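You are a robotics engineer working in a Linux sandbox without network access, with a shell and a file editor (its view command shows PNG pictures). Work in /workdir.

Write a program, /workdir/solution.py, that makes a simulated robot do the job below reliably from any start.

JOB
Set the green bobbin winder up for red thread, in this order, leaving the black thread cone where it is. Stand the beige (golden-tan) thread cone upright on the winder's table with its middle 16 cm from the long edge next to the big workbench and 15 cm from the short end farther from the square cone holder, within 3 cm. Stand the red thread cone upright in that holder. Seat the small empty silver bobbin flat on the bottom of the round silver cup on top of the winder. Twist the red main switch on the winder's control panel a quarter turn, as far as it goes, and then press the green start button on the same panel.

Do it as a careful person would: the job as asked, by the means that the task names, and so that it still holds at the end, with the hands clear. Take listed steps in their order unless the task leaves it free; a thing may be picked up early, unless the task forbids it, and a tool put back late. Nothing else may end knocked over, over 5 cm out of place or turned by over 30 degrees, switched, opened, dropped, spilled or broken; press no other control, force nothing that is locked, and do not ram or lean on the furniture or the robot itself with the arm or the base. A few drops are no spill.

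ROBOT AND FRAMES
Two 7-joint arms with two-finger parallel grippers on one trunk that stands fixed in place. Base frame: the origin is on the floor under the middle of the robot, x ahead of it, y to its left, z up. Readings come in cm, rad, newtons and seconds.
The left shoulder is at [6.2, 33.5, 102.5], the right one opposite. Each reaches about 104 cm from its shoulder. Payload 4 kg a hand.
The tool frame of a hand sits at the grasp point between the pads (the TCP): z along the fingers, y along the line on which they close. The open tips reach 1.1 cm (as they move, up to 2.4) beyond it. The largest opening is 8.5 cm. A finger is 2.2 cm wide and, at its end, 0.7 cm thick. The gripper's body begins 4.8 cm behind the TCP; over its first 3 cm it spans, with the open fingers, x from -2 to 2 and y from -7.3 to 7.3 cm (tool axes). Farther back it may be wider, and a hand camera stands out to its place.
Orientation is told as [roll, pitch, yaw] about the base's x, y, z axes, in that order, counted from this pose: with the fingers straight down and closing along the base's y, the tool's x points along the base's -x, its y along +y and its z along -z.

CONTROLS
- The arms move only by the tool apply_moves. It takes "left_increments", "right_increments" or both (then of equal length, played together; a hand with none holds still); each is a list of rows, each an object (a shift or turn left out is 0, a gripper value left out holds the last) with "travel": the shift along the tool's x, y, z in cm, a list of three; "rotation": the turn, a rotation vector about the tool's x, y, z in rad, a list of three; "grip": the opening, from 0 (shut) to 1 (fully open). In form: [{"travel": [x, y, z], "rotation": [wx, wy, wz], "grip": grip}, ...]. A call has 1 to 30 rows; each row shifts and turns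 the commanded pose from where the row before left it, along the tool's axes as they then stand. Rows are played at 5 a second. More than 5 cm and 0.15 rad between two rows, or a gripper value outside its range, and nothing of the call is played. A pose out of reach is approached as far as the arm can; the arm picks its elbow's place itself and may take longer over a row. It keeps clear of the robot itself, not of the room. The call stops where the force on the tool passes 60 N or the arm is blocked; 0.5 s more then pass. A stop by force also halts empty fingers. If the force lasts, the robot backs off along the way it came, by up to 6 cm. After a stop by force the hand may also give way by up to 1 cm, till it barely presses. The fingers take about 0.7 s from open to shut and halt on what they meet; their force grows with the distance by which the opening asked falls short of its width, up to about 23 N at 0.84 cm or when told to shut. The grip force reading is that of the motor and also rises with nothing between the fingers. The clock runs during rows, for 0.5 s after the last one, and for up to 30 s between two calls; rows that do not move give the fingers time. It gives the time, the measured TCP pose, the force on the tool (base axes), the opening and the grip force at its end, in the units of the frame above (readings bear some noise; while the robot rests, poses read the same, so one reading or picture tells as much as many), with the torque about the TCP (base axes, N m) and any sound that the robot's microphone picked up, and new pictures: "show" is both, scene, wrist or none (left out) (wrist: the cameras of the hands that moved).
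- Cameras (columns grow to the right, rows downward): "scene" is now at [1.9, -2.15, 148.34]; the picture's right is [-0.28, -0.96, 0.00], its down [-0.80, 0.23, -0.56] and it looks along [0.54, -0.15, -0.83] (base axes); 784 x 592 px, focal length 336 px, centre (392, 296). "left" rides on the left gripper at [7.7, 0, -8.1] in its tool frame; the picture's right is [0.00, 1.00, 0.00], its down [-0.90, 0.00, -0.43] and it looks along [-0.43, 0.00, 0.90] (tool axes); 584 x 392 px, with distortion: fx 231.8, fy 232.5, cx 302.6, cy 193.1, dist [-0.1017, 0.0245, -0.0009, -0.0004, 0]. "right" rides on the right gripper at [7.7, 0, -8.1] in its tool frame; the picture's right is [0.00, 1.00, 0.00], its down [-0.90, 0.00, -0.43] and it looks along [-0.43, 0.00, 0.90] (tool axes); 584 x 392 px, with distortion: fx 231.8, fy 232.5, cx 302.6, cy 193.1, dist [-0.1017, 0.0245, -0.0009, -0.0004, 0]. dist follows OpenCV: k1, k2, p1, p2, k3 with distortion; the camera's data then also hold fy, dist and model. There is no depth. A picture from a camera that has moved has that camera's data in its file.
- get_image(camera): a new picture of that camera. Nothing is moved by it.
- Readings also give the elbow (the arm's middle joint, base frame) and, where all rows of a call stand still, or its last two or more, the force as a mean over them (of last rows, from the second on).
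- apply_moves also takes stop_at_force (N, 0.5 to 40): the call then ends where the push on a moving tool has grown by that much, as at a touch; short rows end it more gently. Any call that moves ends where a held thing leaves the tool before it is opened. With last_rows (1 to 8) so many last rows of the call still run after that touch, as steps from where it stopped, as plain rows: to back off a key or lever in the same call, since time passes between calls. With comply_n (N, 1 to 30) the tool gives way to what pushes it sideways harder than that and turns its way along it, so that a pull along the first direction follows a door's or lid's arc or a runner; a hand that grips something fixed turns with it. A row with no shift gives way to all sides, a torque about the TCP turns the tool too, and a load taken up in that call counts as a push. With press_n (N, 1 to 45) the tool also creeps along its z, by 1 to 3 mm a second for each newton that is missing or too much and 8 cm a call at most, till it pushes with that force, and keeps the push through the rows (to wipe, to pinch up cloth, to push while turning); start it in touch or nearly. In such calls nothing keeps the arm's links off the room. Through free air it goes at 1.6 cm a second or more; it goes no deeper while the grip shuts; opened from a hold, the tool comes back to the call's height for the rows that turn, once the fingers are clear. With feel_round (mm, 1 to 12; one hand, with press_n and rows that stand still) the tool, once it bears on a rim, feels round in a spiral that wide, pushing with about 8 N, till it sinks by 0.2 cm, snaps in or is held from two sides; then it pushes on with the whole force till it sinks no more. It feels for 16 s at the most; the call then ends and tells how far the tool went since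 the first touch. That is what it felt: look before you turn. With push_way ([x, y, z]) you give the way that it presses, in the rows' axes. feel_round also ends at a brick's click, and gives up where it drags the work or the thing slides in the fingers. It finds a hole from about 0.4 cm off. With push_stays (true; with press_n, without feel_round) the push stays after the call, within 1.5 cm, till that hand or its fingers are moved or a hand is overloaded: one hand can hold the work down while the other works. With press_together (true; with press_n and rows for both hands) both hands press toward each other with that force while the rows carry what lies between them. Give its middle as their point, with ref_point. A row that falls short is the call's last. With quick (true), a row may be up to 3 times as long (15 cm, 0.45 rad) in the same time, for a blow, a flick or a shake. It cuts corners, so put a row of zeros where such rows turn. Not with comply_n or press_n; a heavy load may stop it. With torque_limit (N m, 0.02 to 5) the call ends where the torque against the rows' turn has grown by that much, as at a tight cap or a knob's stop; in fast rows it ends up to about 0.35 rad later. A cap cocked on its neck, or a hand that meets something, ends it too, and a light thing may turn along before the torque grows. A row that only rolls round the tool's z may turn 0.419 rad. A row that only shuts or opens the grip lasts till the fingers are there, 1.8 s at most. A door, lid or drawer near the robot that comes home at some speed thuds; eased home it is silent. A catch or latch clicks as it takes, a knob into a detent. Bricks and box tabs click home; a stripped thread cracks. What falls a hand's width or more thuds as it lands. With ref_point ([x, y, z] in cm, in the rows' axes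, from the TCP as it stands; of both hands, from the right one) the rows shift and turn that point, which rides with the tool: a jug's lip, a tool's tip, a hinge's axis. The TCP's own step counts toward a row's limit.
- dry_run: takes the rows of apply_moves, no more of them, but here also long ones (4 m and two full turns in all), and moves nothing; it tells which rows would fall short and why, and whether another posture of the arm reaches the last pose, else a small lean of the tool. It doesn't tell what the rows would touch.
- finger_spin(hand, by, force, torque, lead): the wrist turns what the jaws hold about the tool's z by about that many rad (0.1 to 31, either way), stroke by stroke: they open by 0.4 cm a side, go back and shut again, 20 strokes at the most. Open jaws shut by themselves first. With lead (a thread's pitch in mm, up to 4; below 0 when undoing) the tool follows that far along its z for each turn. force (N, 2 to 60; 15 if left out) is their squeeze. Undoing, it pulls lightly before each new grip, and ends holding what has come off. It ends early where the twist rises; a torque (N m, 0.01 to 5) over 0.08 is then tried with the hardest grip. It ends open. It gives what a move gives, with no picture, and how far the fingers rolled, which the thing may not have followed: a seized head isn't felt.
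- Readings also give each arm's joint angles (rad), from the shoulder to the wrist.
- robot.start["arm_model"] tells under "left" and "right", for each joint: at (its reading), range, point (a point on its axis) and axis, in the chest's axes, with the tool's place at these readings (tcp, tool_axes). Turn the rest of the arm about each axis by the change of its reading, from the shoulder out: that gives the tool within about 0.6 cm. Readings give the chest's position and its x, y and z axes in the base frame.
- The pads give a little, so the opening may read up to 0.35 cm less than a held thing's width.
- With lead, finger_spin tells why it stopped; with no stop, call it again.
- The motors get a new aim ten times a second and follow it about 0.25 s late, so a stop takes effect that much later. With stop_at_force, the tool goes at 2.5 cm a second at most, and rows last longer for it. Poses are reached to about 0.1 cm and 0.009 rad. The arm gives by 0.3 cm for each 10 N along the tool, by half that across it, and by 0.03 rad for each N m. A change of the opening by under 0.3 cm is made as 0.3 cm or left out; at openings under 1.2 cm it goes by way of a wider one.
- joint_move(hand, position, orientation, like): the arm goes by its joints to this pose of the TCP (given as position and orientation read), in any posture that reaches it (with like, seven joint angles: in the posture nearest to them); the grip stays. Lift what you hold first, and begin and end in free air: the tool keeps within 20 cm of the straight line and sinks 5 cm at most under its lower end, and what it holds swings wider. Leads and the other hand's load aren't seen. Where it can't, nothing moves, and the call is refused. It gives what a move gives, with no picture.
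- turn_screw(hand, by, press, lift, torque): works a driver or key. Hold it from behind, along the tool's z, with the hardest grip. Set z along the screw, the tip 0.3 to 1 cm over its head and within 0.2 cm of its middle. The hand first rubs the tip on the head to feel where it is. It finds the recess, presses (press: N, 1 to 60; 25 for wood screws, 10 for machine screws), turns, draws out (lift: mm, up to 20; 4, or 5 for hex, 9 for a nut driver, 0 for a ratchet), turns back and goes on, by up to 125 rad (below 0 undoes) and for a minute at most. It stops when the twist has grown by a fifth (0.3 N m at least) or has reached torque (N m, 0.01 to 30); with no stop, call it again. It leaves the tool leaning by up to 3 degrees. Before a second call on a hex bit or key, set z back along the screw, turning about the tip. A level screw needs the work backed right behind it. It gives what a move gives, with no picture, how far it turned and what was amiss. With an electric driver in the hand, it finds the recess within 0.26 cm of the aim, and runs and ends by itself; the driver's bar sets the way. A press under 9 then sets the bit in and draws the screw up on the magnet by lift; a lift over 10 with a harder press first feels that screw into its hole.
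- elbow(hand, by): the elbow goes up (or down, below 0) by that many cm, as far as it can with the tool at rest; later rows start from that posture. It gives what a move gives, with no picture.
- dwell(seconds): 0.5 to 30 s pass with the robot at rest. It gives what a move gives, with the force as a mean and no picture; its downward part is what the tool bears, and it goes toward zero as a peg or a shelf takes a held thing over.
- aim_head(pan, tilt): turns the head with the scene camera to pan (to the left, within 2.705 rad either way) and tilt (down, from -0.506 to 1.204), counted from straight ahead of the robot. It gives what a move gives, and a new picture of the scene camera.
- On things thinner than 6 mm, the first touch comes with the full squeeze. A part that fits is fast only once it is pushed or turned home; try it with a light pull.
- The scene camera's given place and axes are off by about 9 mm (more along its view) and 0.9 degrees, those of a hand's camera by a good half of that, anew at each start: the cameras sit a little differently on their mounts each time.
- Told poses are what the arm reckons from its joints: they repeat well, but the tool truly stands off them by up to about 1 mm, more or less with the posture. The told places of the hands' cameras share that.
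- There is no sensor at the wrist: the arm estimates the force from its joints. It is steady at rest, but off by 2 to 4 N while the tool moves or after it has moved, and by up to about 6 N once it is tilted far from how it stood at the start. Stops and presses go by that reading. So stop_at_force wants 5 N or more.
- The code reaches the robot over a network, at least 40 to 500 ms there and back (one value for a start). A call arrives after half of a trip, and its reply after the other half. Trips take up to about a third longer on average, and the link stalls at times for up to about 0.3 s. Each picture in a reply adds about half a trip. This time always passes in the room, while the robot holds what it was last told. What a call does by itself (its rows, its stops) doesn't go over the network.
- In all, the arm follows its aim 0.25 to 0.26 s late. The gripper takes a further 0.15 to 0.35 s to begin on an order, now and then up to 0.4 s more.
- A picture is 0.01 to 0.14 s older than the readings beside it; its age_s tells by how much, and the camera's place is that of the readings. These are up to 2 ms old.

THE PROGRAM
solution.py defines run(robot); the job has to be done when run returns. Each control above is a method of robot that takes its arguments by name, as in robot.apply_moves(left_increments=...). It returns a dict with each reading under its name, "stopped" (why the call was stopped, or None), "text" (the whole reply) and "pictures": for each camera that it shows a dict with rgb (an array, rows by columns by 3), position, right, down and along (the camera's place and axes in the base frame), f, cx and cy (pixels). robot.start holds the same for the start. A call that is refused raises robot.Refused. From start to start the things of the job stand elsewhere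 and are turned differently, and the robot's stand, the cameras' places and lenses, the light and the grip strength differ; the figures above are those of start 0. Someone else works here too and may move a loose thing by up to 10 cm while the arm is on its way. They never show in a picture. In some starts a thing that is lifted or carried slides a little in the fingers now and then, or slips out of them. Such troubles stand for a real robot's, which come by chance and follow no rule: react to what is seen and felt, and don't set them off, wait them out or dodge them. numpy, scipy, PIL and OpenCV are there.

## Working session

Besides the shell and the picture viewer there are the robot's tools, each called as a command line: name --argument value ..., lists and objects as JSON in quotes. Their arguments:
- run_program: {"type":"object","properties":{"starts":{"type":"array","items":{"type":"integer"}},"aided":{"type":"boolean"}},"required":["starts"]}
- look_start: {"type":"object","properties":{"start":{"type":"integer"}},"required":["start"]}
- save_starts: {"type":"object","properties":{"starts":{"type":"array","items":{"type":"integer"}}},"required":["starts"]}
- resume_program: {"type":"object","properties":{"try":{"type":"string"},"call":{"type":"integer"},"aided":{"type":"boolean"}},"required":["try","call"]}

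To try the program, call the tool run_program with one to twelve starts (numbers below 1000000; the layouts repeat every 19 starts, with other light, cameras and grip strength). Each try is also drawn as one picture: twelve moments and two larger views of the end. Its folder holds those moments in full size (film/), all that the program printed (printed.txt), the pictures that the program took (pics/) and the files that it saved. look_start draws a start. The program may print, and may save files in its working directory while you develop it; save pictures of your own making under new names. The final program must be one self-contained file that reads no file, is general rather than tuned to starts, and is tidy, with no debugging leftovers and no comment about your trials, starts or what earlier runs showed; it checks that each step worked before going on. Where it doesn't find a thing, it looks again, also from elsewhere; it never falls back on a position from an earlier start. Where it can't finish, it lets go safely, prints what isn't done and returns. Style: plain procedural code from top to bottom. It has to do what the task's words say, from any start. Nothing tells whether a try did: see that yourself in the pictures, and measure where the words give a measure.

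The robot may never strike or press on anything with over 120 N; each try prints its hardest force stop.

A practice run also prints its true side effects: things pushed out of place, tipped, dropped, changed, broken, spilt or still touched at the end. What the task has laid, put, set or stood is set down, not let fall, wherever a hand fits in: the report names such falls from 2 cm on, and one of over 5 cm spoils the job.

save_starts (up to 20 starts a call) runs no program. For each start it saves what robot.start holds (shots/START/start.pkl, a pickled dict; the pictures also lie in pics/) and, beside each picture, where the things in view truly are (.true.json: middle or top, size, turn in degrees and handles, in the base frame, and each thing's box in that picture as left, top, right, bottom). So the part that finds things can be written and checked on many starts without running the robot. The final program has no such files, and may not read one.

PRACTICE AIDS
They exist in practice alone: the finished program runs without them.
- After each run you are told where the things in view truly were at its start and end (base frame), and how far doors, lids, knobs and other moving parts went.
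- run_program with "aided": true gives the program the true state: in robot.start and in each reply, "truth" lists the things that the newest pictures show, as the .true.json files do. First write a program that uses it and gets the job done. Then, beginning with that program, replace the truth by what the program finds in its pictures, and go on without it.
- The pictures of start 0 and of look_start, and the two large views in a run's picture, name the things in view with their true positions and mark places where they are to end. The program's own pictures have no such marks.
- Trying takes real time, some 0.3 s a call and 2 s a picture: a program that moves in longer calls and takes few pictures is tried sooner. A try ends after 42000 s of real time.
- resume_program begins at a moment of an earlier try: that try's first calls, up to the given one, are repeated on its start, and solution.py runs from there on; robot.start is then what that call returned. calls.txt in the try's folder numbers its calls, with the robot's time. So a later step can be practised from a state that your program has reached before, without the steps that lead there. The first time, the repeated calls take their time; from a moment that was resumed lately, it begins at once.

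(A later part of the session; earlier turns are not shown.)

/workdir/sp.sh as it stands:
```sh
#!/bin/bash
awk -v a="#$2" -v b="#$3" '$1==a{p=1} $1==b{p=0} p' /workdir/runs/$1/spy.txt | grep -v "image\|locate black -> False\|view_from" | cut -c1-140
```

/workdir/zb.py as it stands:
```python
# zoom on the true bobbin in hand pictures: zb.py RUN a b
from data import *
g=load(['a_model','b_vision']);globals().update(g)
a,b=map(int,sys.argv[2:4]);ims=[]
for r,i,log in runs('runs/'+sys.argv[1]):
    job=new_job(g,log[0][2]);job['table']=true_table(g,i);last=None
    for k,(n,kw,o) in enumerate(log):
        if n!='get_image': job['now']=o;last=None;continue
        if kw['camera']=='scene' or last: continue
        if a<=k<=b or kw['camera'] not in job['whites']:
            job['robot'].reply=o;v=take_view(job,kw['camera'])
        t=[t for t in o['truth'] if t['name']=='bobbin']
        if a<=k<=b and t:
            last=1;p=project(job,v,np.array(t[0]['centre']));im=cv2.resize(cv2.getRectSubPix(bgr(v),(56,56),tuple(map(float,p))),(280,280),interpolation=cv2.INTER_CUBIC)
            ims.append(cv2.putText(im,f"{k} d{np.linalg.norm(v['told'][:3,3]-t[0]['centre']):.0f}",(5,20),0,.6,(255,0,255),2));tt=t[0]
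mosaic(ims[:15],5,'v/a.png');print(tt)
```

```bash
cd /workdir; ./sp.sh 016_start117 50 126 | grep -v "joint\|locate.*False" | uniq | cut -c1-125; echo; ./sp.sh 016_start112 28 38; OMP_NUM_THREADS=1 python3 zb.py 016_start117 58 125
```

```text
   locate bobbin -> True at [  0.8 -11.2   0.7] up1 err 0.57
   confirm bobbin -> False fit 0.39 seen 1.0
   move_thing bobbin -> False
#64 apply r4 t144.2 [68.94, -22.68, 98.0] F[2.0, 1.5, -0.2] w3.73 g0.2  
   locate bobbin -> True at [  1.  -11.3   1.2] up0 err 0.07
   confirm bobbin -> True fit 0.59 seen 1.0 at [  0.8 -11.4   1.2] up0 err 0.18
#98 apply r1 t255.8 [69.06, -16.57, 92.99] F[0.7, -0.2, -0.2] w3.73 g0.1  
#99 apply r4 t257.3 [69.05, -16.57, 85.0] F[0.2, -1.0, 0.9] w3.73 g0.1  
   confirm bobbin -> True fit 0.76 seen 1.0 at [  1.  -11.4   1.2] up0 err 0.08
#101 apply r8 t261.4 [69.23, -16.52, 81.91] F[1.0, -0.1, 0.9] w3.73 g0.0  
#102 apply r2 t263.1 [69.24, -16.53, 81.93] F[1.1, -0.1, 1.1] w1.39 g20.7  
#103 apply r1 t264.1 [69.24, -16.54, 82.47] F[0.9, 0.2, 1.0] w1.39 g20.3  
#104 apply r4 t265.6 [69.53, -18.02, 82.39] F[1.5, 1.0, 0.5] w1.39 g20.9  
#105 apply r4 t267.1 [69.75, -19.47, 81.79] F[2.3, 1.0, 0.4] w1.39 g20.4  
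#106 apply r2 t268.8 [69.74, -19.48, 81.79] F[2.3, 1.0, 0.5] w3.73 g0.0  
#107 apply r6 t271.5 [71.0, -27.07, 89.58] F[3.1, 0.7, 0.4] w3.73 g0.1  
   confirm bobbin -> True fit 0.41 seen 1.0 at [  1.2 -11.9   1.2] up0 err 0.19
   confirm bobbin -> True fit 0.66 seen 1.0 at [  1.  -11.8   1.3] up0 err 0.13
#113 apply r1 t282.5 [69.19, -16.99, 92.99] F[0.9, 0.0, 0.8] w3.73 g0.1  
#114 apply r4 t284.8 [69.19, -16.93, 85.03] F[0.7, 0.0, -0.4] w3.73 g0.1  
   confirm bobbin -> True fit 0.75 seen 1.0 at [  0.9 -11.8   1.2] up0 err 0.17
#116 apply r8 t289.3 [69.13, -16.99, 82.02] F[1.1, 0.8, 0.1] w3.73 g0.1  
#117 apply r2 t290.8 [69.13, -16.98, 82.12] F[1.2, 0.9, 0.5] w1.39 g20.5  
#118 apply r1 t291.7 [69.07, -16.99, 82.54] F[0.5, 0.7, -0.7] w1.39 g20.5  
#119 apply r4 t293.4 [69.45, -18.48, 82.44] F[1.9, 0.0, 0.1] w1.39 g21.0  
#120 apply r4 t295.0 [69.73, -19.9, 81.88] F[4.3, 1.2, 0.3] w1.39 g20.7  
#121 apply r2 t296.5 [69.76, -19.94, 81.87] F[4.2, 0.9, 0.7] w3.73 g0.0  
#122 apply r6 t298.6 [71.45, -27.39, 89.7] F[3.4, 0.7, -1.5] w3.73 g0.0  
   confirm bobbin -> True fit 0.36 seen 1.0 at [  1.3 -12.    1.2] up0 err 0.27

#28 apply r2 t67.7 [65.86, -32.65, 80.55] F[-0.7, 1.7, 1.8] w2.5 g42.0  
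#29 apply r3 t68.8 [65.82, -32.67, 83.61] F[-0.1, 0.7, 1.4] w2.5 g41.7  
#30 apply r2 t70.2 [65.81, -32.77, 86.59] F[1.2, 0.5, 0.5] w2.5 g41.1  
#33 apply r30 t77.9 [81.1, -31.36, 85.89] F[-0.5, 1.8, 0.8] w2.5 g42.0  
#34 apply r1 t78.8 [81.63, -31.45, 85.82] F[1.0, 1.7, 0.8] w0.0 g33.8 stopped in row 1 (right hand): the held thing left the tool; the comma
   carry bobbin -> None
#35 apply r2 t80.6 [81.63, -31.43, 85.83] F[0.8, 1.7, 1.0] w3.67 g0.1  
#36 apply r6 t82.4 [76.89, -36.28, 94.52] F[0.2, 2.1, 0.0] w3.67 g0.1  
{'name': 'bobbin', 'centre': [69.3, -17.0, 79.2], 'size': [2.6, 2.5, 1.4], 'yaw': 13.0, 'tilt': 90, 'foot_top_z': [78.0, 80.5]}
```

View /workdir/v/a.png

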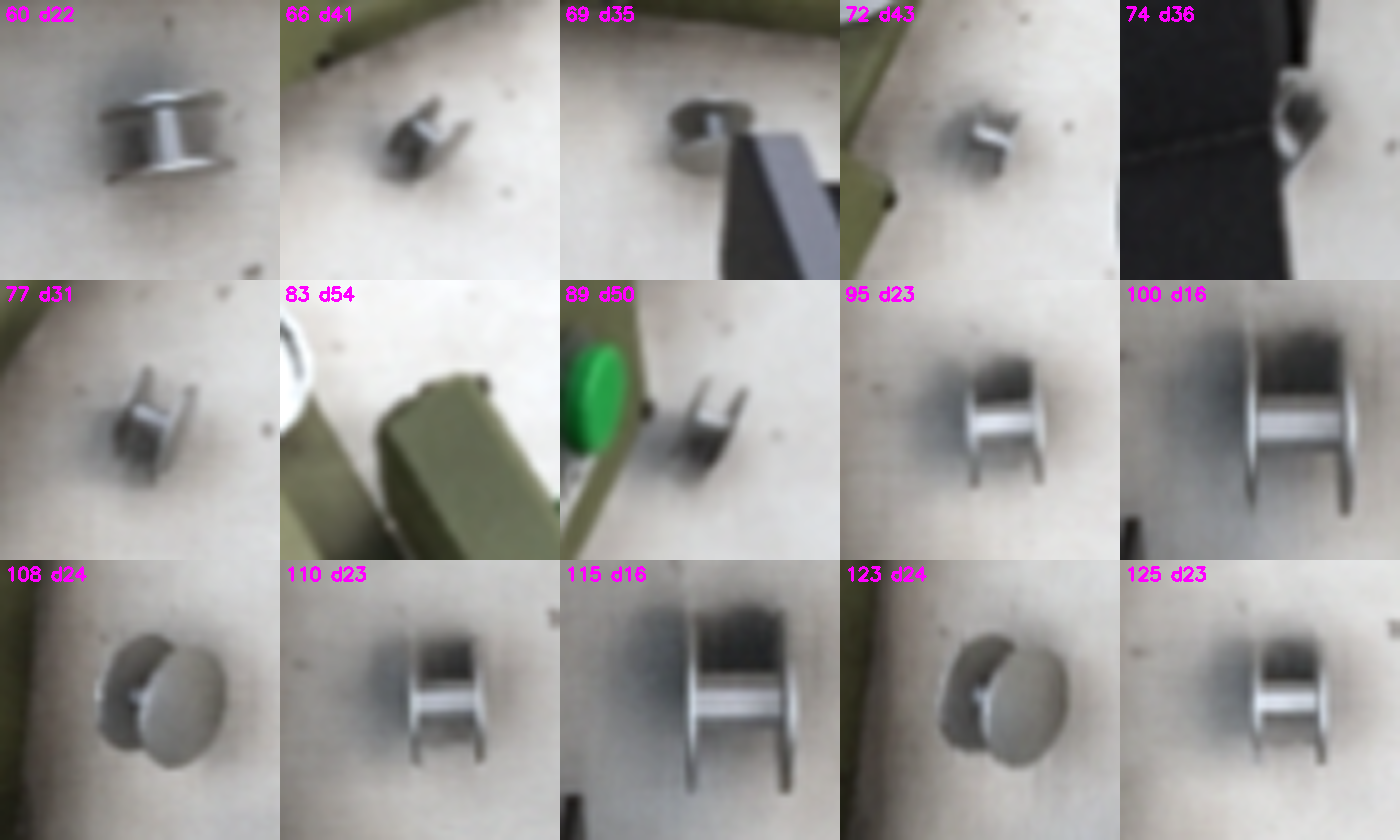

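```bash
cd /workdir && cat build.sh && wc -l src/* && cat src/c_steps.py | sed -n 1,420p
```

```text
#!/bin/sh
# ./build.sh [extra parts]  e.g. ./build.sh src/z_dev.py
cd /workdir; cat src/a_model.py src/b_vision.py src/c_steps.py "$@" > solution.py; python3 -c "compile(open('solution.py').read(),'s','exec')"; wc -l solution.py
python3 lint.py
   441 src/a_model.py
    53 src/b_truth.py
   481 src/b_vision.py
   573 src/c_steps.py
   524 src/c_steps_015.bak
    23 src/x1.py
    10 src/x2.py
    50 src/x_base.py
    16 src/y_moved.py
    35 src/y_rim.py
    18 src/y_rim2.py
    42 src/z_dev.py
  2266 total


# ---------------------------------------------------------------- planning a pick and a carry

YAWS = np.radians(np.arange(0, 360, 15))


def grip_widths(name):
    """The opening on the way to the thing, and about the one that holds it."""
    return (3.7, 2.5) if name == "bobbin" else (FULL_OPENING, 5.8)


def bobbin_grasps(on_side):
    """Grasps across the bobbin's rim with a cost for each; a bobbin on its side may also be taken by its faces."""
    if on_side:
        for yaw, roll in itertools.product(YAWS, (0, np.pi)):
            yield shift(z=0.7) @ pointing(yaw, np.pi / 2) @ turn(z=roll + np.pi / 2) @ shift(z=-0.3 - tip_reach(1.4)), 1
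            for tilt in np.radians([55, 72, 90, 108, 125]):
                yield shift(z=0.7) @ pointing(yaw, tilt) @ turn(z=roll) @ shift(z=0.5 - tip_reach(2.5)), 0
    else:
        for tilt, yaw, short in itertools.product(np.radians([0, 10, 20, 30, 42, 52, 65]), YAWS, (0.0, 0.4)):
            middle = turn(z=yaw) @ shift(-short, 0, 0.2 + 1.1 * np.sin(tilt) + 0.8 * np.cos(tilt))
            yield middle @ pointing(0, tilt) @ shift(z=0.8 - tip_reach(2.5)), 4 * tilt ** 2 + 4 * short


def cone_grasps(on_side):
    """Grasps across the cone's thread with a cost for each."""
    if on_side:
        tilts = np.radians(np.arange(28, 150, 11))
        for tilt, yaw, roll, short in itertools.product(tilts, YAWS, (0, np.pi), (0.6, 1.3)):
            yield shift(z=6.5 + 1.5 * np.cos(tilt)) @ pointing(yaw, tilt) @ turn(z=roll) @ shift(z=-short), 4 * short
    else:
        for tilt, yaw in itertools.product(np.radians([35, 45, 55, 63, 71]), YAWS):
            yield shift(z=8.0) @ pointing(yaw, tilt), 4 * (tilt - 0.9) ** 2


def tips_clear(name, pose, tools):
    """In which of the tool poses the fingertips keep off what a thing at this pose rests on."""
    tips = [(x, side * (width / 2 + 0.7), tip_reach(width))
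            for x in (-1.1, 1.1) for side in (-1, 1) for width in grip_widths(name)]
    floor = max(TABLE_HEIGHT, pose[2, 3] - (0 if upright(pose) else ON_SIDE[name][2, 3]))
    return spread(tools, np.array(tips))[..., 2].min(1) > floor + 0.15


def grasps_on(name, pose):
    """The tool poses, in the thing's own frame, by which it may be taken, and a cost for each."""
    grasps, costs = map(np.array, zip(*(bobbin_grasps if name == "bobbin" else cone_grasps)(not upright(pose))))
    steepness = np.ones(len(grasps)) if upright(pose) else -(pose @ grasps)[:, 2, 2]
    good = (steepness > 0.4) & tips_clear(name, pose, pose @ grasps)
    return grasps[good], (costs + 4 * (1 - steepness))[good]


def stand_off(name, poses, on_side=False):
    """Where the hand waits before it closes in on a thing, and where it goes after letting go."""
    return poses @ shift(z=-11) if name == "bobbin" or on_side else shift(z=7) @ poses @ shift(z=-6)


def lifted(job, name, poses):
    """Where the hand goes first with the thing: straight up, or backward with a bobbin that lies close to the panel."""
    room = distance_to(winder_solids(job["table"]), job["things"][name][:3, 3] + [0, 0, 7])
    return poses @ shift(z=-4) if name == "bobbin" and room < 4.2 else shift(z=3) @ poses


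def load_balls(name, hold):
    """Balls around the held thing, with room to spare, in the tool frame."""
    if name == "bobbin":
        return np.array([[*carry_points(hold, (0, 0, 0.7)), 2.0]])
    return np.c_[carry_points(hold, [*rings((2.4, 1))[::4], (0, 0, 4), (0, 0, 9.5)]), [2.4] * 8 + [4.8, 4.3]]


def poses_at(job, place, attitude=np.eye(4)):
    """A thing's poses on this place of the table frame, turned in every way about its own axis."""
    return np.array([job["table"] @ shift(*place) @ attitude @ turn(z=yaw) for yaw in YAWS])


def low_route(job, name, start, end):
    """The corners of a way between two poses that leads around tall things, over bare table and away from its edges."""
    table, radius, solids = job["table"], SHAPES[name][0][0], obstacles(job, job["hand"], [name])
    cells = lattice(*(np.arange(-half, half + 1) for half in TABLE_HALF), [0])
    low, high = (distance_to(solids, carry_points(table, cells + [0, 0, z])) - radius for z in (0.5, 10))
    margin = (TABLE_HALF - np.abs(cells[:, :2])).min(1) - radius
    risk = 1 + 2 * (low < 0.5) + 40 * np.exp(-np.maximum(high - 1, 0) / 0.7) + 12 * np.exp(-np.maximum(margin, 0) / 1.5)
    risk = risk.reshape(np.int32(2 * TABLE_HALF + 1)).T
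    stops = np.vstack([carry_points(np.linalg.inv(table), [start[:3, 3], end[:3, 3]])[:, :2],
                       lattice(np.arange(-33, 34, 3), np.arange(-17, 18, 2))])
    legs = stops[None] - stops[:, None]
    mean_risk = np.mean([sample(risk, np.clip(stops[:, None] + part * legs + TABLE_HALF, 0, 2 * TABLE_HALF))
                         for part in np.linspace(0.01, 0.99, 40)], 0)
    nexts = dijkstra(mean_risk * np.linalg.norm(legs, axis=2) + 10, indices=1, return_predecessors=True)[1]
    route = [nexts[0]]
    while route[-1] != 1:
        route.append(nexts[route[-1]])
    return [carry_points(table, (*stops[stop], 0))[:2] for stop in route[:-1]]


def carry_poses(name, starts, ends, holds, corners, heights):
    """For rows of tool poses at both ends: the poses that take the thing past the corners, turning it evenly.

    It travels at the first of the heights and comes down to the second on the last leg.
    """
    middles = spread(holds, LOOKS[name][1].mean(0, keepdims=True))[:, 0, :, None]
    first, last = ((poses[:, :2, :3] @ middles)[..., 0] + poses[:, :2, 3] for poses in (starts, ends))
    places = np.stack(np.broadcast_arrays(first, *corners, last))
    covered = np.cumsum(np.linalg.norm(np.diff(places, axis=0, prepend=places[:1]), axis=2) + 1e-6, 0) - 1e-6
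    way, spin = [], turn_between(starts, ends)
    for place, part, height in zip(places, covered / covered[-1], np.repeat(heights, [len(places) - 1, 1])):
        poses = starts.copy()
        poses[:, :3, :3] = Rotation.from_rotvec(spin * part[:, None]).as_matrix() @ starts[:, :3, :3]
        poses[:, :2, 3] = place - (poses[:, :2, :3] @ middles)[..., 0]
        poses[:, 2, 3] = TABLE_HEIGHT + height + np.linalg.inv(holds)[:, 2, 3]
        way.append(poses)
    return way


def plan_carry(job, name, q, holds, costs, goals, least):
    """From postures with the thing in the hand, the cheapest way to set it down in one of the goal poses, or None.

    Gives the posture's index and the tool poses to pass through, of which the last sets the thing down.
    """
    hand, arm = job["hand"], job["arms"][job["hand"]]
    wide, width = grip_widths(name)
    solids = obstacles(job, hand, [name])
    placed = [drum(goals[0], *part) for part in SHAPES[name]]
    if any(distance_to(placed, carry_points(pose, LOOKS[other][1])).min() < least
           for other, pose in job["things"].items() if other != name):
        return None
    source = np.repeat(np.arange(len(q)), len(goals))
    starts, ends = forward(arm, q)[2][source], (goals @ np.linalg.inv(holds)[:, None]).reshape(-1, 4, 4)
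    end_q, which = postures(arm, ends, (-0.6, 0.0, 0.6))
    if not len(end_q):
        return None
    cost, gap = posture_cost(job, hand, end_q, wide, solids)
    guess = np.full(len(ends), np.inf)
    np.minimum.at(guess, which, np.where((gap > least) & tips_clear(name, goals[0], ends[which]), cost, np.inf))
    effort = costs[source] + 0.6 * np.linalg.norm(turn_between(starts, ends), axis=1)
    order = np.argsort(guess + effort)[:np.isfinite(guess).sum()]
    route = low_route(job, name, starts[0] @ holds[0], goals[0])
    low = 6.0 if name == "bobbin" else 7.0
    options = [(route, (low, min(low, goals[0][2, 3] - TABLE_HEIGHT + 4))), (route, (low, low)), (route, (10, 10)),
               (route, (15, 15)), ([], (20, 20))]
    for rank in range(0, min(len(order), 400), 80):
        chosen, best, plan = order[rank:rank + 80], np.inf, None
        end, held = ends[chosen], holds[source[chosen]]
        load = np.array([load_balls(name, hold) for hold in held])
        for corners, heights in options:
            if best < (guess + effort)[chosen[0]] + 0.6 * heights[1]:
                break
            way = carry_poses(name, starts[chosen], end, held, corners, heights)
            at, total = follow(job, hand, q[source[chosen]], way[:1], width, solids)
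            at, total = follow(job, hand, at, way[1:], width, solids, load, total, least)
            at, total = follow(job, hand, at, [end], width, solids, None, total, least)
            total = follow(job, hand, at, [stand_off(name, end)], wide, solids + placed, None, total, least)[1]
            total += effort[chosen] + 0.6 * heights[1]
            k = total.argmin()
            if total[k] < best:
                best, plan = total[k], (source[chosen[k]], [poses[k] for poses in way + [end]])
        if plan:
            return plan
    return None


def approaches(job, name):
    """The ways to close in on a thing: postures at the stand-off, postures at the thing, grasps and costs."""
    hand, pose = job["hand"], job["things"][name]
    grasps, liking = grasps_on(name, pose)
    q, which = postures(job["arms"][hand], stand_off(name, pose @ grasps, not upright(pose)))
    at, cost = follow(job, hand, q, [pose @ grasps[which]], grip_widths(name)[0], obstacles(job, hand))
    return q, at, grasps[which], cost + liking[which] + 0.5 * np.abs(q - joints(job, hand)).max(1)


def plan_pick(job, name, goals):
    """A posture at the stand-off and a grasp, in the thing's frame, by which it can be taken to a goal, or None."""
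    hand = job["hand"]
    q, at, grasps, cost = approaches(job, name)
    at, cost = follow(job, hand, at, [lifted(job, name, job["things"][name] @ grasps)], grip_widths(name)[1],
                      obstacles(job, hand, [name]), None, cost)
    order = np.argsort(cost)[:np.isfinite(cost).sum()]
    same_grasp = (grasps[order, None] == grasps[order]).all((2, 3))
    kept = order[np.tril(same_grasp).sum(1) <= 2]
    for _ in range(3):
        holds = np.linalg.inv(grasps[kept])
        plan = len(kept) and plan_carry(job, name, at[kept], holds, cost[kept], goals, PLANNED_GAP)
        if not plan:
            break
        best = kept[plan[0]]
        if joint_route(job, hand, q[best]) is not None:
            return q[best], grasps[best]
        kept = kept[np.abs(q[kept] - q[best]).max(1) > 0.6]
    return None


def tipping(pose, side, swing):
    """The poses by which a bobbin on its rim swings round and leans to a side (1 or -1), and where it then falls."""
    middle, edge = shift(*middle_of("bobbin", pose)), shift(1.25, 0, 0.7 + 0.7 * side)
    hinge = middle @ turn(z=swing) @ np.linalg.inv(middle) @ pose @ edge
    leaning = hinge @ turn(y=0.78 * side) @ np.linalg.inv(edge)
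    return ([shift(z=0.5) @ step for step in [pose] + line_of_poses(pose, leaning, 9, 0.5)],
            shift(*carry_points(hinge, (0, 0, 1.25 * side))))


def plan_tipping(job):
    """A posture at the stand-off, a grasp, a side and a swing by which a bobbin on its rim is tipped over, or None."""
    hand, pose, plans = job["hand"], job["things"]["bobbin"], []
    solids = obstacles(job, hand, ["bobbin"])
    q, at, grasps, cost = approaches(job, "bobbin")
    for side, swing in itertools.product((1, -1), np.radians(np.arange(-120, 121, 30))):
        steps, flat = tipping(pose, side, swing)
        place, way = (np.linalg.inv(job["table"]) @ flat)[:3, 3], [step @ grasps for step in steps]
        room = min(distance_to(solids, flat[:3, 3] + [0, 0, 1.5]), *(TABLE_HALF - np.abs(place[:2])))
        if room > 1.2 and abs(ground(place) - place[2]) < 0.3:
            total = np.where(tips_clear("bobbin", pose, way[-1]), cost, np.inf)
            way.append(stand_off("bobbin", way[-1]))
            total = follow(job, hand, at, way, grip_widths("bobbin")[0], solids, None, total)[1] + abs(swing)
            plans += [(total[k], k, side, swing) for k in np.flatnonzero(np.isfinite(total))]
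    for _, k, side, swing in sorted(plans)[:6]:
        if joint_route(job, hand, q[k]) is not None:
            return q[k], grasps[k], side, swing
    return None


def free_places(job, name):
    """A few places on the bare table with room around them, away from the beige cone's place; the nearest first."""
    places = lattice(np.arange(-31, 32, 2), np.arange(-13, 14, 2), [0])
    room = distance_to(obstacles(job, job["hand"], [name]), carry_points(job["table"], places + [0, 0, 1.5]))
    room = np.minimum(room, np.linalg.norm(places - BEIGE_PLACE, axis=1) - 5)
    chosen = []
    while len(chosen) < 4 and room.max() > 5.5:
        chosen.append(places[room.argmax()])
        room[np.linalg.norm(places - chosen[-1], axis=1) < 9] = 0
    here = (np.linalg.inv(job["table"]) @ job["things"][name])[:3, 3]
    return sorted(chosen, key=lambda place: np.linalg.norm(place - here))


# ---------------------------------------------------------------- moving the loose things

def back_off(job, pose):
    """Draw the hand back to the pose, going on once more if a touch stops it."""
    return not go_straight(job, pose, 2.0) or not go_straight(job, pose, 1.0)


def rise(job):
    """Take the empty hand up to above the cones' tops, by the way with most room."""
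    hand = job["hand"]
    pose = job["aim"][hand]
    lack = TABLE_HEIGHT + 20 - pose[2, 3]
    if lack > 0.5:
        ups = np.array([pose @ shift(z=-back * lack) for back in (0.3, 0.0, 0.7, 1.2)])
        ups[:, 2, 3] = pose[2, 3] + lack
        solids = winder_solids(job["table"]) + room_solids(job["table"]) + thing_solids(job)
        costs = follow(job, hand, np.tile(joints(job, hand), (len(ups), 1)), [ups], opening(job), solids)[1]
        back_off(job, ups[costs.argmin()])


def gripped_width(job):
    """The width of what the shut hand holds. Fingers that are still closing are given time."""
    if job["now"][job["hand"] + "_finger_force"] < 6 and opening(job) > 0.8:
        set_opening(job, 0)
    return opening(job)


def holding(job, name):
    least, most = (1.0, 3.0) if name == "bobbin" else (4.8, 7.0)
    return least < gripped_width(job) < most


def rests_at(job, name, pose, within, slant=0.14):
    """Whether the thing was last seen this near to the pose, with its axis no more than slant off."""
    seen = job["things"].get(name)
    return seen is not None and flat_gap(seen, pose) < within and seen[:3, 2] @ pose[:3, 2] > np.cos(slant)


def take_hold(job, name, q, grasp):
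    """Close in on the thing, looking twice on the way, and grip it. If that fails, the hand ends empty and clear."""
    wide = grip_widths(name)[0]
    if abs(opening(job) - wide) > 0.4:
        set_opening(job, wide)
    planned = job["things"][name]
    if not go_to_best(job, job["hand"], q[None], np.zeros(1)) or others_moved(job, name):
        return False
    if not confirm(job, name) or not rests_at(job, name, planned, 1.2, 0.25):
        return False
    planned = job["things"][name]
    away = stand_off(name, planned @ grasp, not upright(planned))
    near = line_of_poses(away, planned @ grasp, 0.5, 1)[-7 if name == "bobbin" else -13]
    arrived = not go_straight(job, away) and not go_straight(job, near)
    if arrived and confirm(job, name) and rests_at(job, name, planned, 0.8, 0.25):
        pose = job["things"][name] @ grasp
        if not go_straight(job, pose, 0.4, stop_at_force=9):
            job["hold"], job["held width"] = np.linalg.inv(grasp), set_opening(job, 0)
            if holding(job, name):
                return True
            set_opening(job, wide)
        forget(job, name)
    back_off(job, away)
    return False


def track_load(job, name):
    """Note where the held thing is. Gives how far a cone has slid since the last time, which its taper tells."""
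    slide = 0.0
    if name != "bobbin" and holding(job, name):
        slide = (job["held width"] - opening(job)) / CONE_TAPER
        job["hold"], job["held width"] = job["hold"] @ shift(z=-slide), opening(job)
    job["things"][name] = job["aim"][job["hand"]] @ job["hold"]
    return slide


def lower(job, name, pose):
    """Lower the held thing till it touches. Tells whether it rests at about the height of the pose.

    The force reading may also stop the hand in free air, so an early stop counts only if the hand gets no farther.
    """
    gaps = [np.inf, np.inf]
    for force in np.arange(6, 12, 0.5):
        track_load(job, name)
        gaps.append(job["things"][name][2, 3] - pose[2, 3])
        if gripped_width(job) < 0.8 or gaps[-1] < 0.4 or gaps[-3] - gaps[-1] < 0.15:
            break
        go_straight(job, shift(z=-gaps[-1] - 2) @ job["aim"][job["hand"]], 0.25, stop_at_force=float(force))
    return holding(job, name) and gaps[-1] < 1.5


def carry(job, name, choices):
    """Set the held thing on the first choice of goals that can be reached. Gives the goal pose, or None."""
    track_load(job, name)
    for _ in range(6):
        q, hold = joints(job, job["hand"]), job["hold"]
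        plans = (plan_carry(job, name, q[None], hold[None], np.zeros(1), goals, LEAST_GAP) for goals in choices)
        plan = holding(job, name) and next(filter(None, plans), None)
        if not plan:
            break
        *way, end = plan[1]
        for pose in way:
            stopped = go_straight(job, pose, 2.0)
            if track_load(job, name) > 1.0 or stopped or not holding(job, name) or others_moved(job, name):
                break
        else:
            if lower(job, name, end @ hold):
                return end @ hold
            choices = choices[1:]
    return None


def straight_below(job, name):
    """Where a thing comes to rest if it goes straight down."""
    pose = job["things"][name]
    place = np.linalg.inv(job["table"]) @ pose
    return shift(z=ground(place[:3, 3]) - place[2, 3] + (0 if upright(pose) else ON_SIDE[name][2, 3])) @ pose


def let_go(job, name, pose):
    """Open the hand, draw it back and look. Tells whether the thing rests at the pose."""
    set_opening(job, grip_widths(name)[0])
    job["things"][name] = pose
    back_off(job, stand_off(name, job["aim"][job["hand"]]))
    return confirm(job, name) and rests_at(job, name, pose, 1.3)


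def move_thing(job, name, goals):
    """Pick the thing up and set it down in one of the goals. Tells whether that worked; None if there is no way."""
    plan = plan_pick(job, name, goals)
    if plan is None:
        return None
    origin = job["things"][name]
    if not take_hold(job, name, *plan):
        return False
    go_straight(job, lifted(job, name, job["aim"][job["hand"]]), 1.0)
    elsewhere = [origin[None]] + [poses_at(job, place) for place in free_places(job, name)]
    pose = carry(job, name, [goals] + elsewhere)
    gently = pose is not None
    if pose is None:
        pose = straight_below(job, name)
        gently = lower(job, name, pose)
    if not let_go(job, name, pose) or not gently:
        return False
    return True if rests_at(job, name, goals[0], 1.3) else None


def tip_over(job):
    """Lay a bobbin that stands on its rim flat on the spot, so that it can't roll. Tells whether there was a way."""
    plan = plan_tipping(job)
    if plan is None:
        return False
    q, grasp, side, swing = plan
    if take_hold(job, "bobbin", q, grasp):
        steps, flat = tipping(job["things"]["bobbin"], side, swing)
        for step in steps:
            if go_straight(job, step @ grasp):
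                break
        let_go(job, "bobbin", flat)
    return True


def make_way(job, name, goals):
    """Put the thing, or one that isn't placed yet, on a free place so that the job can go on. Tells if it could."""
    def leads_on(mover, poses, onward):
        return plan_pick({**job, "things": {**job["things"], mover: poses[0]}}, name, onward) is not None

    fallen = not upright(job["things"][name])
    others = [other for other in PLACES if other != name and other in job["things"] and other not in job["done"]]
    for mover in [name] + others:
        for place in free_places(job, mover):
            poses = poses_at(job, place)
            helps = (fallen and mover == name
                     or flat_gap(poses[0], job["things"][mover]) > 4 and leads_on(mover, poses, goals))
            if helps and move_thing(job, mover, poses) is not None:
                return True
    for place, heading in itertools.product(free_places(job, name), YAWS[::3]) if fallen else []:
        poses = poses_at(job, place, turn(z=heading) @ ON_SIDE[name])
        if leads_on(name, poses, poses_at(job, place)) and move_thing(job, name, poses) is not None:
            return True
    return False


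def change_hands(job):
    rise(job)
    park(job, job["hand"])
    job["hand"] = "left" if job["hand"] == "right" else "right"
    if all(sighting[0] != job["hand"] for sighting in job["sightings"]):
        survey(job)
```

```bash
cd /workdir && cat src/c_steps.py | sed -n 420,1000p
```

```text
        survey(job)


def bring(job, name, place, leeway):
    """Stand the thing on its place, or up to leeway off it, away from a neighbour. Starts over after a mishap."""
    dead_ends = 0
    for _ in range(16):
        if len(job["things"]) < len(SHAPES):
            rise(job)
            survey(job)
        if name not in job["things"]:
            return False
        if name == "bobbin" and not upright(job["things"][name]) and tip_over(job):
            continue
        others = [np.linalg.inv(job["table"]) @ pose for other, pose in job["things"].items() if other != name]
        away = min([place - pose[:3, 3] for pose in others], key=np.linalg.norm, default=place) * [1, 1, 0]
        goals = poses_at(job, place + unit(away) * np.clip(13 - np.linalg.norm(away), 0, leeway))
        placed = move_thing(job, name, goals)
        if placed:
            return True
        if placed is None and not make_way(job, name, goals):
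            dead_ends += 1
            if dead_ends == 5:
                break
            if dead_ends % 2 == 0:
                change_hands(job)
            forget(job, name)
    return False


def still_placed(job, name):
    """Whether a thing is still where it was put. In doubt, it is searched for anew."""
    place, leeway = PLACES[name]
    if not rests_at(job, name, job["table"] @ shift(*place), leeway + 1.6):
        job["things"].pop(name, None)
        rise(job)
        survey(job)
    return rests_at(job, name, job["table"] @ shift(*place), leeway + 1.6)


# ---------------------------------------------------------------- the control panel

def facing_panel(job, x, y, depth, roll):
    """The tool square on to the panel, its shut fingertips depth above the point (x, y) of it."""
    return job["table"] @ PANEL @ shift(x, y, depth + tip_reach(0.6)) @ turn(z=roll + np.pi / 2) @ turn(x=np.pi)


def go_to_panel(job, corners, width):
    """Take a hand to the first of these poses, in a posture from which it can go on through the others."""
    for _ in job["arms"]:
        hand = job["hand"]
        q = postures(job["arms"][hand], corners[0][None], np.linspace(-1.2, 1.2, 13))[0]
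        set_opening(job, width)
        if len(q) and go_to_best(job, hand, q, follow(job, hand, q, corners[1:], width, surroundings(job, hand))[1]):
            return True
        change_hands(job)
    return False


def switch_is_on(job):
    """Whether the hand's camera shows the ends of the switch's bar where they are when it is on."""
    view = look(job, job["hand"])
    ends = lattice((-0.3, 0.3), (-1.85, 1.85), (3.3,))
    on, off = (sample(view["red"], project(job, view, carry_points(job["table"] @ PANEL @ turn(z=angle), ends))).mean()
               for angle in (SWITCH_ON, SWITCH_OFF))
    return on > off + 0.2


def twist_switch(job):
    """Turn the switch's bar till it stops. It lags behind the hand by as much as it pries the fingers apart."""
    path = [(10, SWITCH_OFF), (1.7, SWITCH_OFF), (1.7, SWITCH_ON - 0.5), (10, SWITCH_ON)]
    if not go_to_panel(job, [facing_panel(job, 0, 0, *corner) for corner in path], 3.6):
        return False
    lags, reached = np.radians(np.arange(46)), 0.0
    for _ in range(3):
        for depth in (10, 4.5):
            go_straight(job, facing_panel(job, 0, 0, depth, SWITCH_OFF - reached))
            look(job, job["hand"])
        turned = [reached]
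        blocked = go_straight(job, facing_panel(job, 0, 0, 1.7, SWITCH_OFF - reached), 0.4, stop_at_force=9)
        if not blocked and 0.7 < set_opening(job, 0) < 2.6:
            for angle in np.radians([40, 75, *range(87, 130, 6)]):
                if angle > reached:
                    go_straight(job, facing_panel(job, 0, 0, 1.7, SWITCH_OFF - angle), step_turn=0.08)
                    turned.append(angle - np.interp(opening(job), 1.2 / np.cos(lags) + 2.2 * np.tan(lags), lags))
                if len(turned) > 3 and turned[-1] - turned[-3] < 0.07:
                    break
        set_opening(job, 3.6)
        back_off(job, job["aim"][job["hand"]] @ shift(z=-3))
        back_off(job, facing_panel(job, 0, 0, 10, SWITCH_ON))
        if switch_is_on(job) and max(turned) > 1.4:
            return True
        reached = max(turned) if max(turned) < 1.4 else 0.0
    return False


def press_button(job):
    """Push the button in by small steps, till just after it clicks."""
    def above(height):
        return facing_panel(job, *BUTTON[:2], BUTTON[2] + height, 0)

    if not go_to_panel(job, [above(8), above(-0.5)], 0.0):
        return False
    hand, clicked = job["hand"], False
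    for _ in range(2):
        look(job, hand)
        go_straight(job, above(1.0))
        rest = np.array(job["now"][hand + "_wrist_force"])
        for height in np.arange(0.4, -2.2, -0.15):
            stopped = go_straight(job, above(height))
            enough = clicked or stopped or np.linalg.norm(job["now"][hand + "_wrist_force"] - rest) > 45
            clicked |= "click" in job["now"].get("heard", "")
            if enough:
                break
        back_off(job, above(8))
        if clicked:
            break
    return clicked


# ---------------------------------------------------------------- the job

def work(job):
    """Take the steps in their order. Till the winder runs, a thing that has left its place is brought back."""
    park(job, "left")
    for _ in range(2 * len(STEPS)):
        step = next(step for step in STEPS if step not in job["done"])
        if step in PLACES:
            worked = bring(job, step, *PLACES[step])
        else:
            worked = twist_switch(job) if step == "switch" else press_button(job)
        if worked:
            job["done"].append(step)
        if not worked or step == "button":
            break
        if all(name in job["done"] for name in PLACES):
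            rise(job)
            view_from(job, *VIEWPOINTS[2])
            others_moved(job, None)
        job["done"] = [done for done in job["done"] if done not in PLACES or still_placed(job, done)]
    rise(job)


def run(robot):
    hands = ("left", "right")
    job = {"robot": robot, "now": robot.start, "hand": "right", "done": [],
           "arms": {hand: read_arm(robot.start, hand) for hand in hands},
           "aim": {hand: tool_pose(robot.start, hand) for hand in hands},
           "mounts": {camera: np.eye(4) for camera in ("scene", *hands)}, "whites": {}, "sightings": [],
           "things": {}, "missed": {name: [] for name in SHAPES}}
    if find_table(job):
        work(job)
    left_over = [words for step, words in STEPS.items() if step not in job["done"]]
    print("Not done: " + "; ".join(left_over) if left_over else "All done")
```

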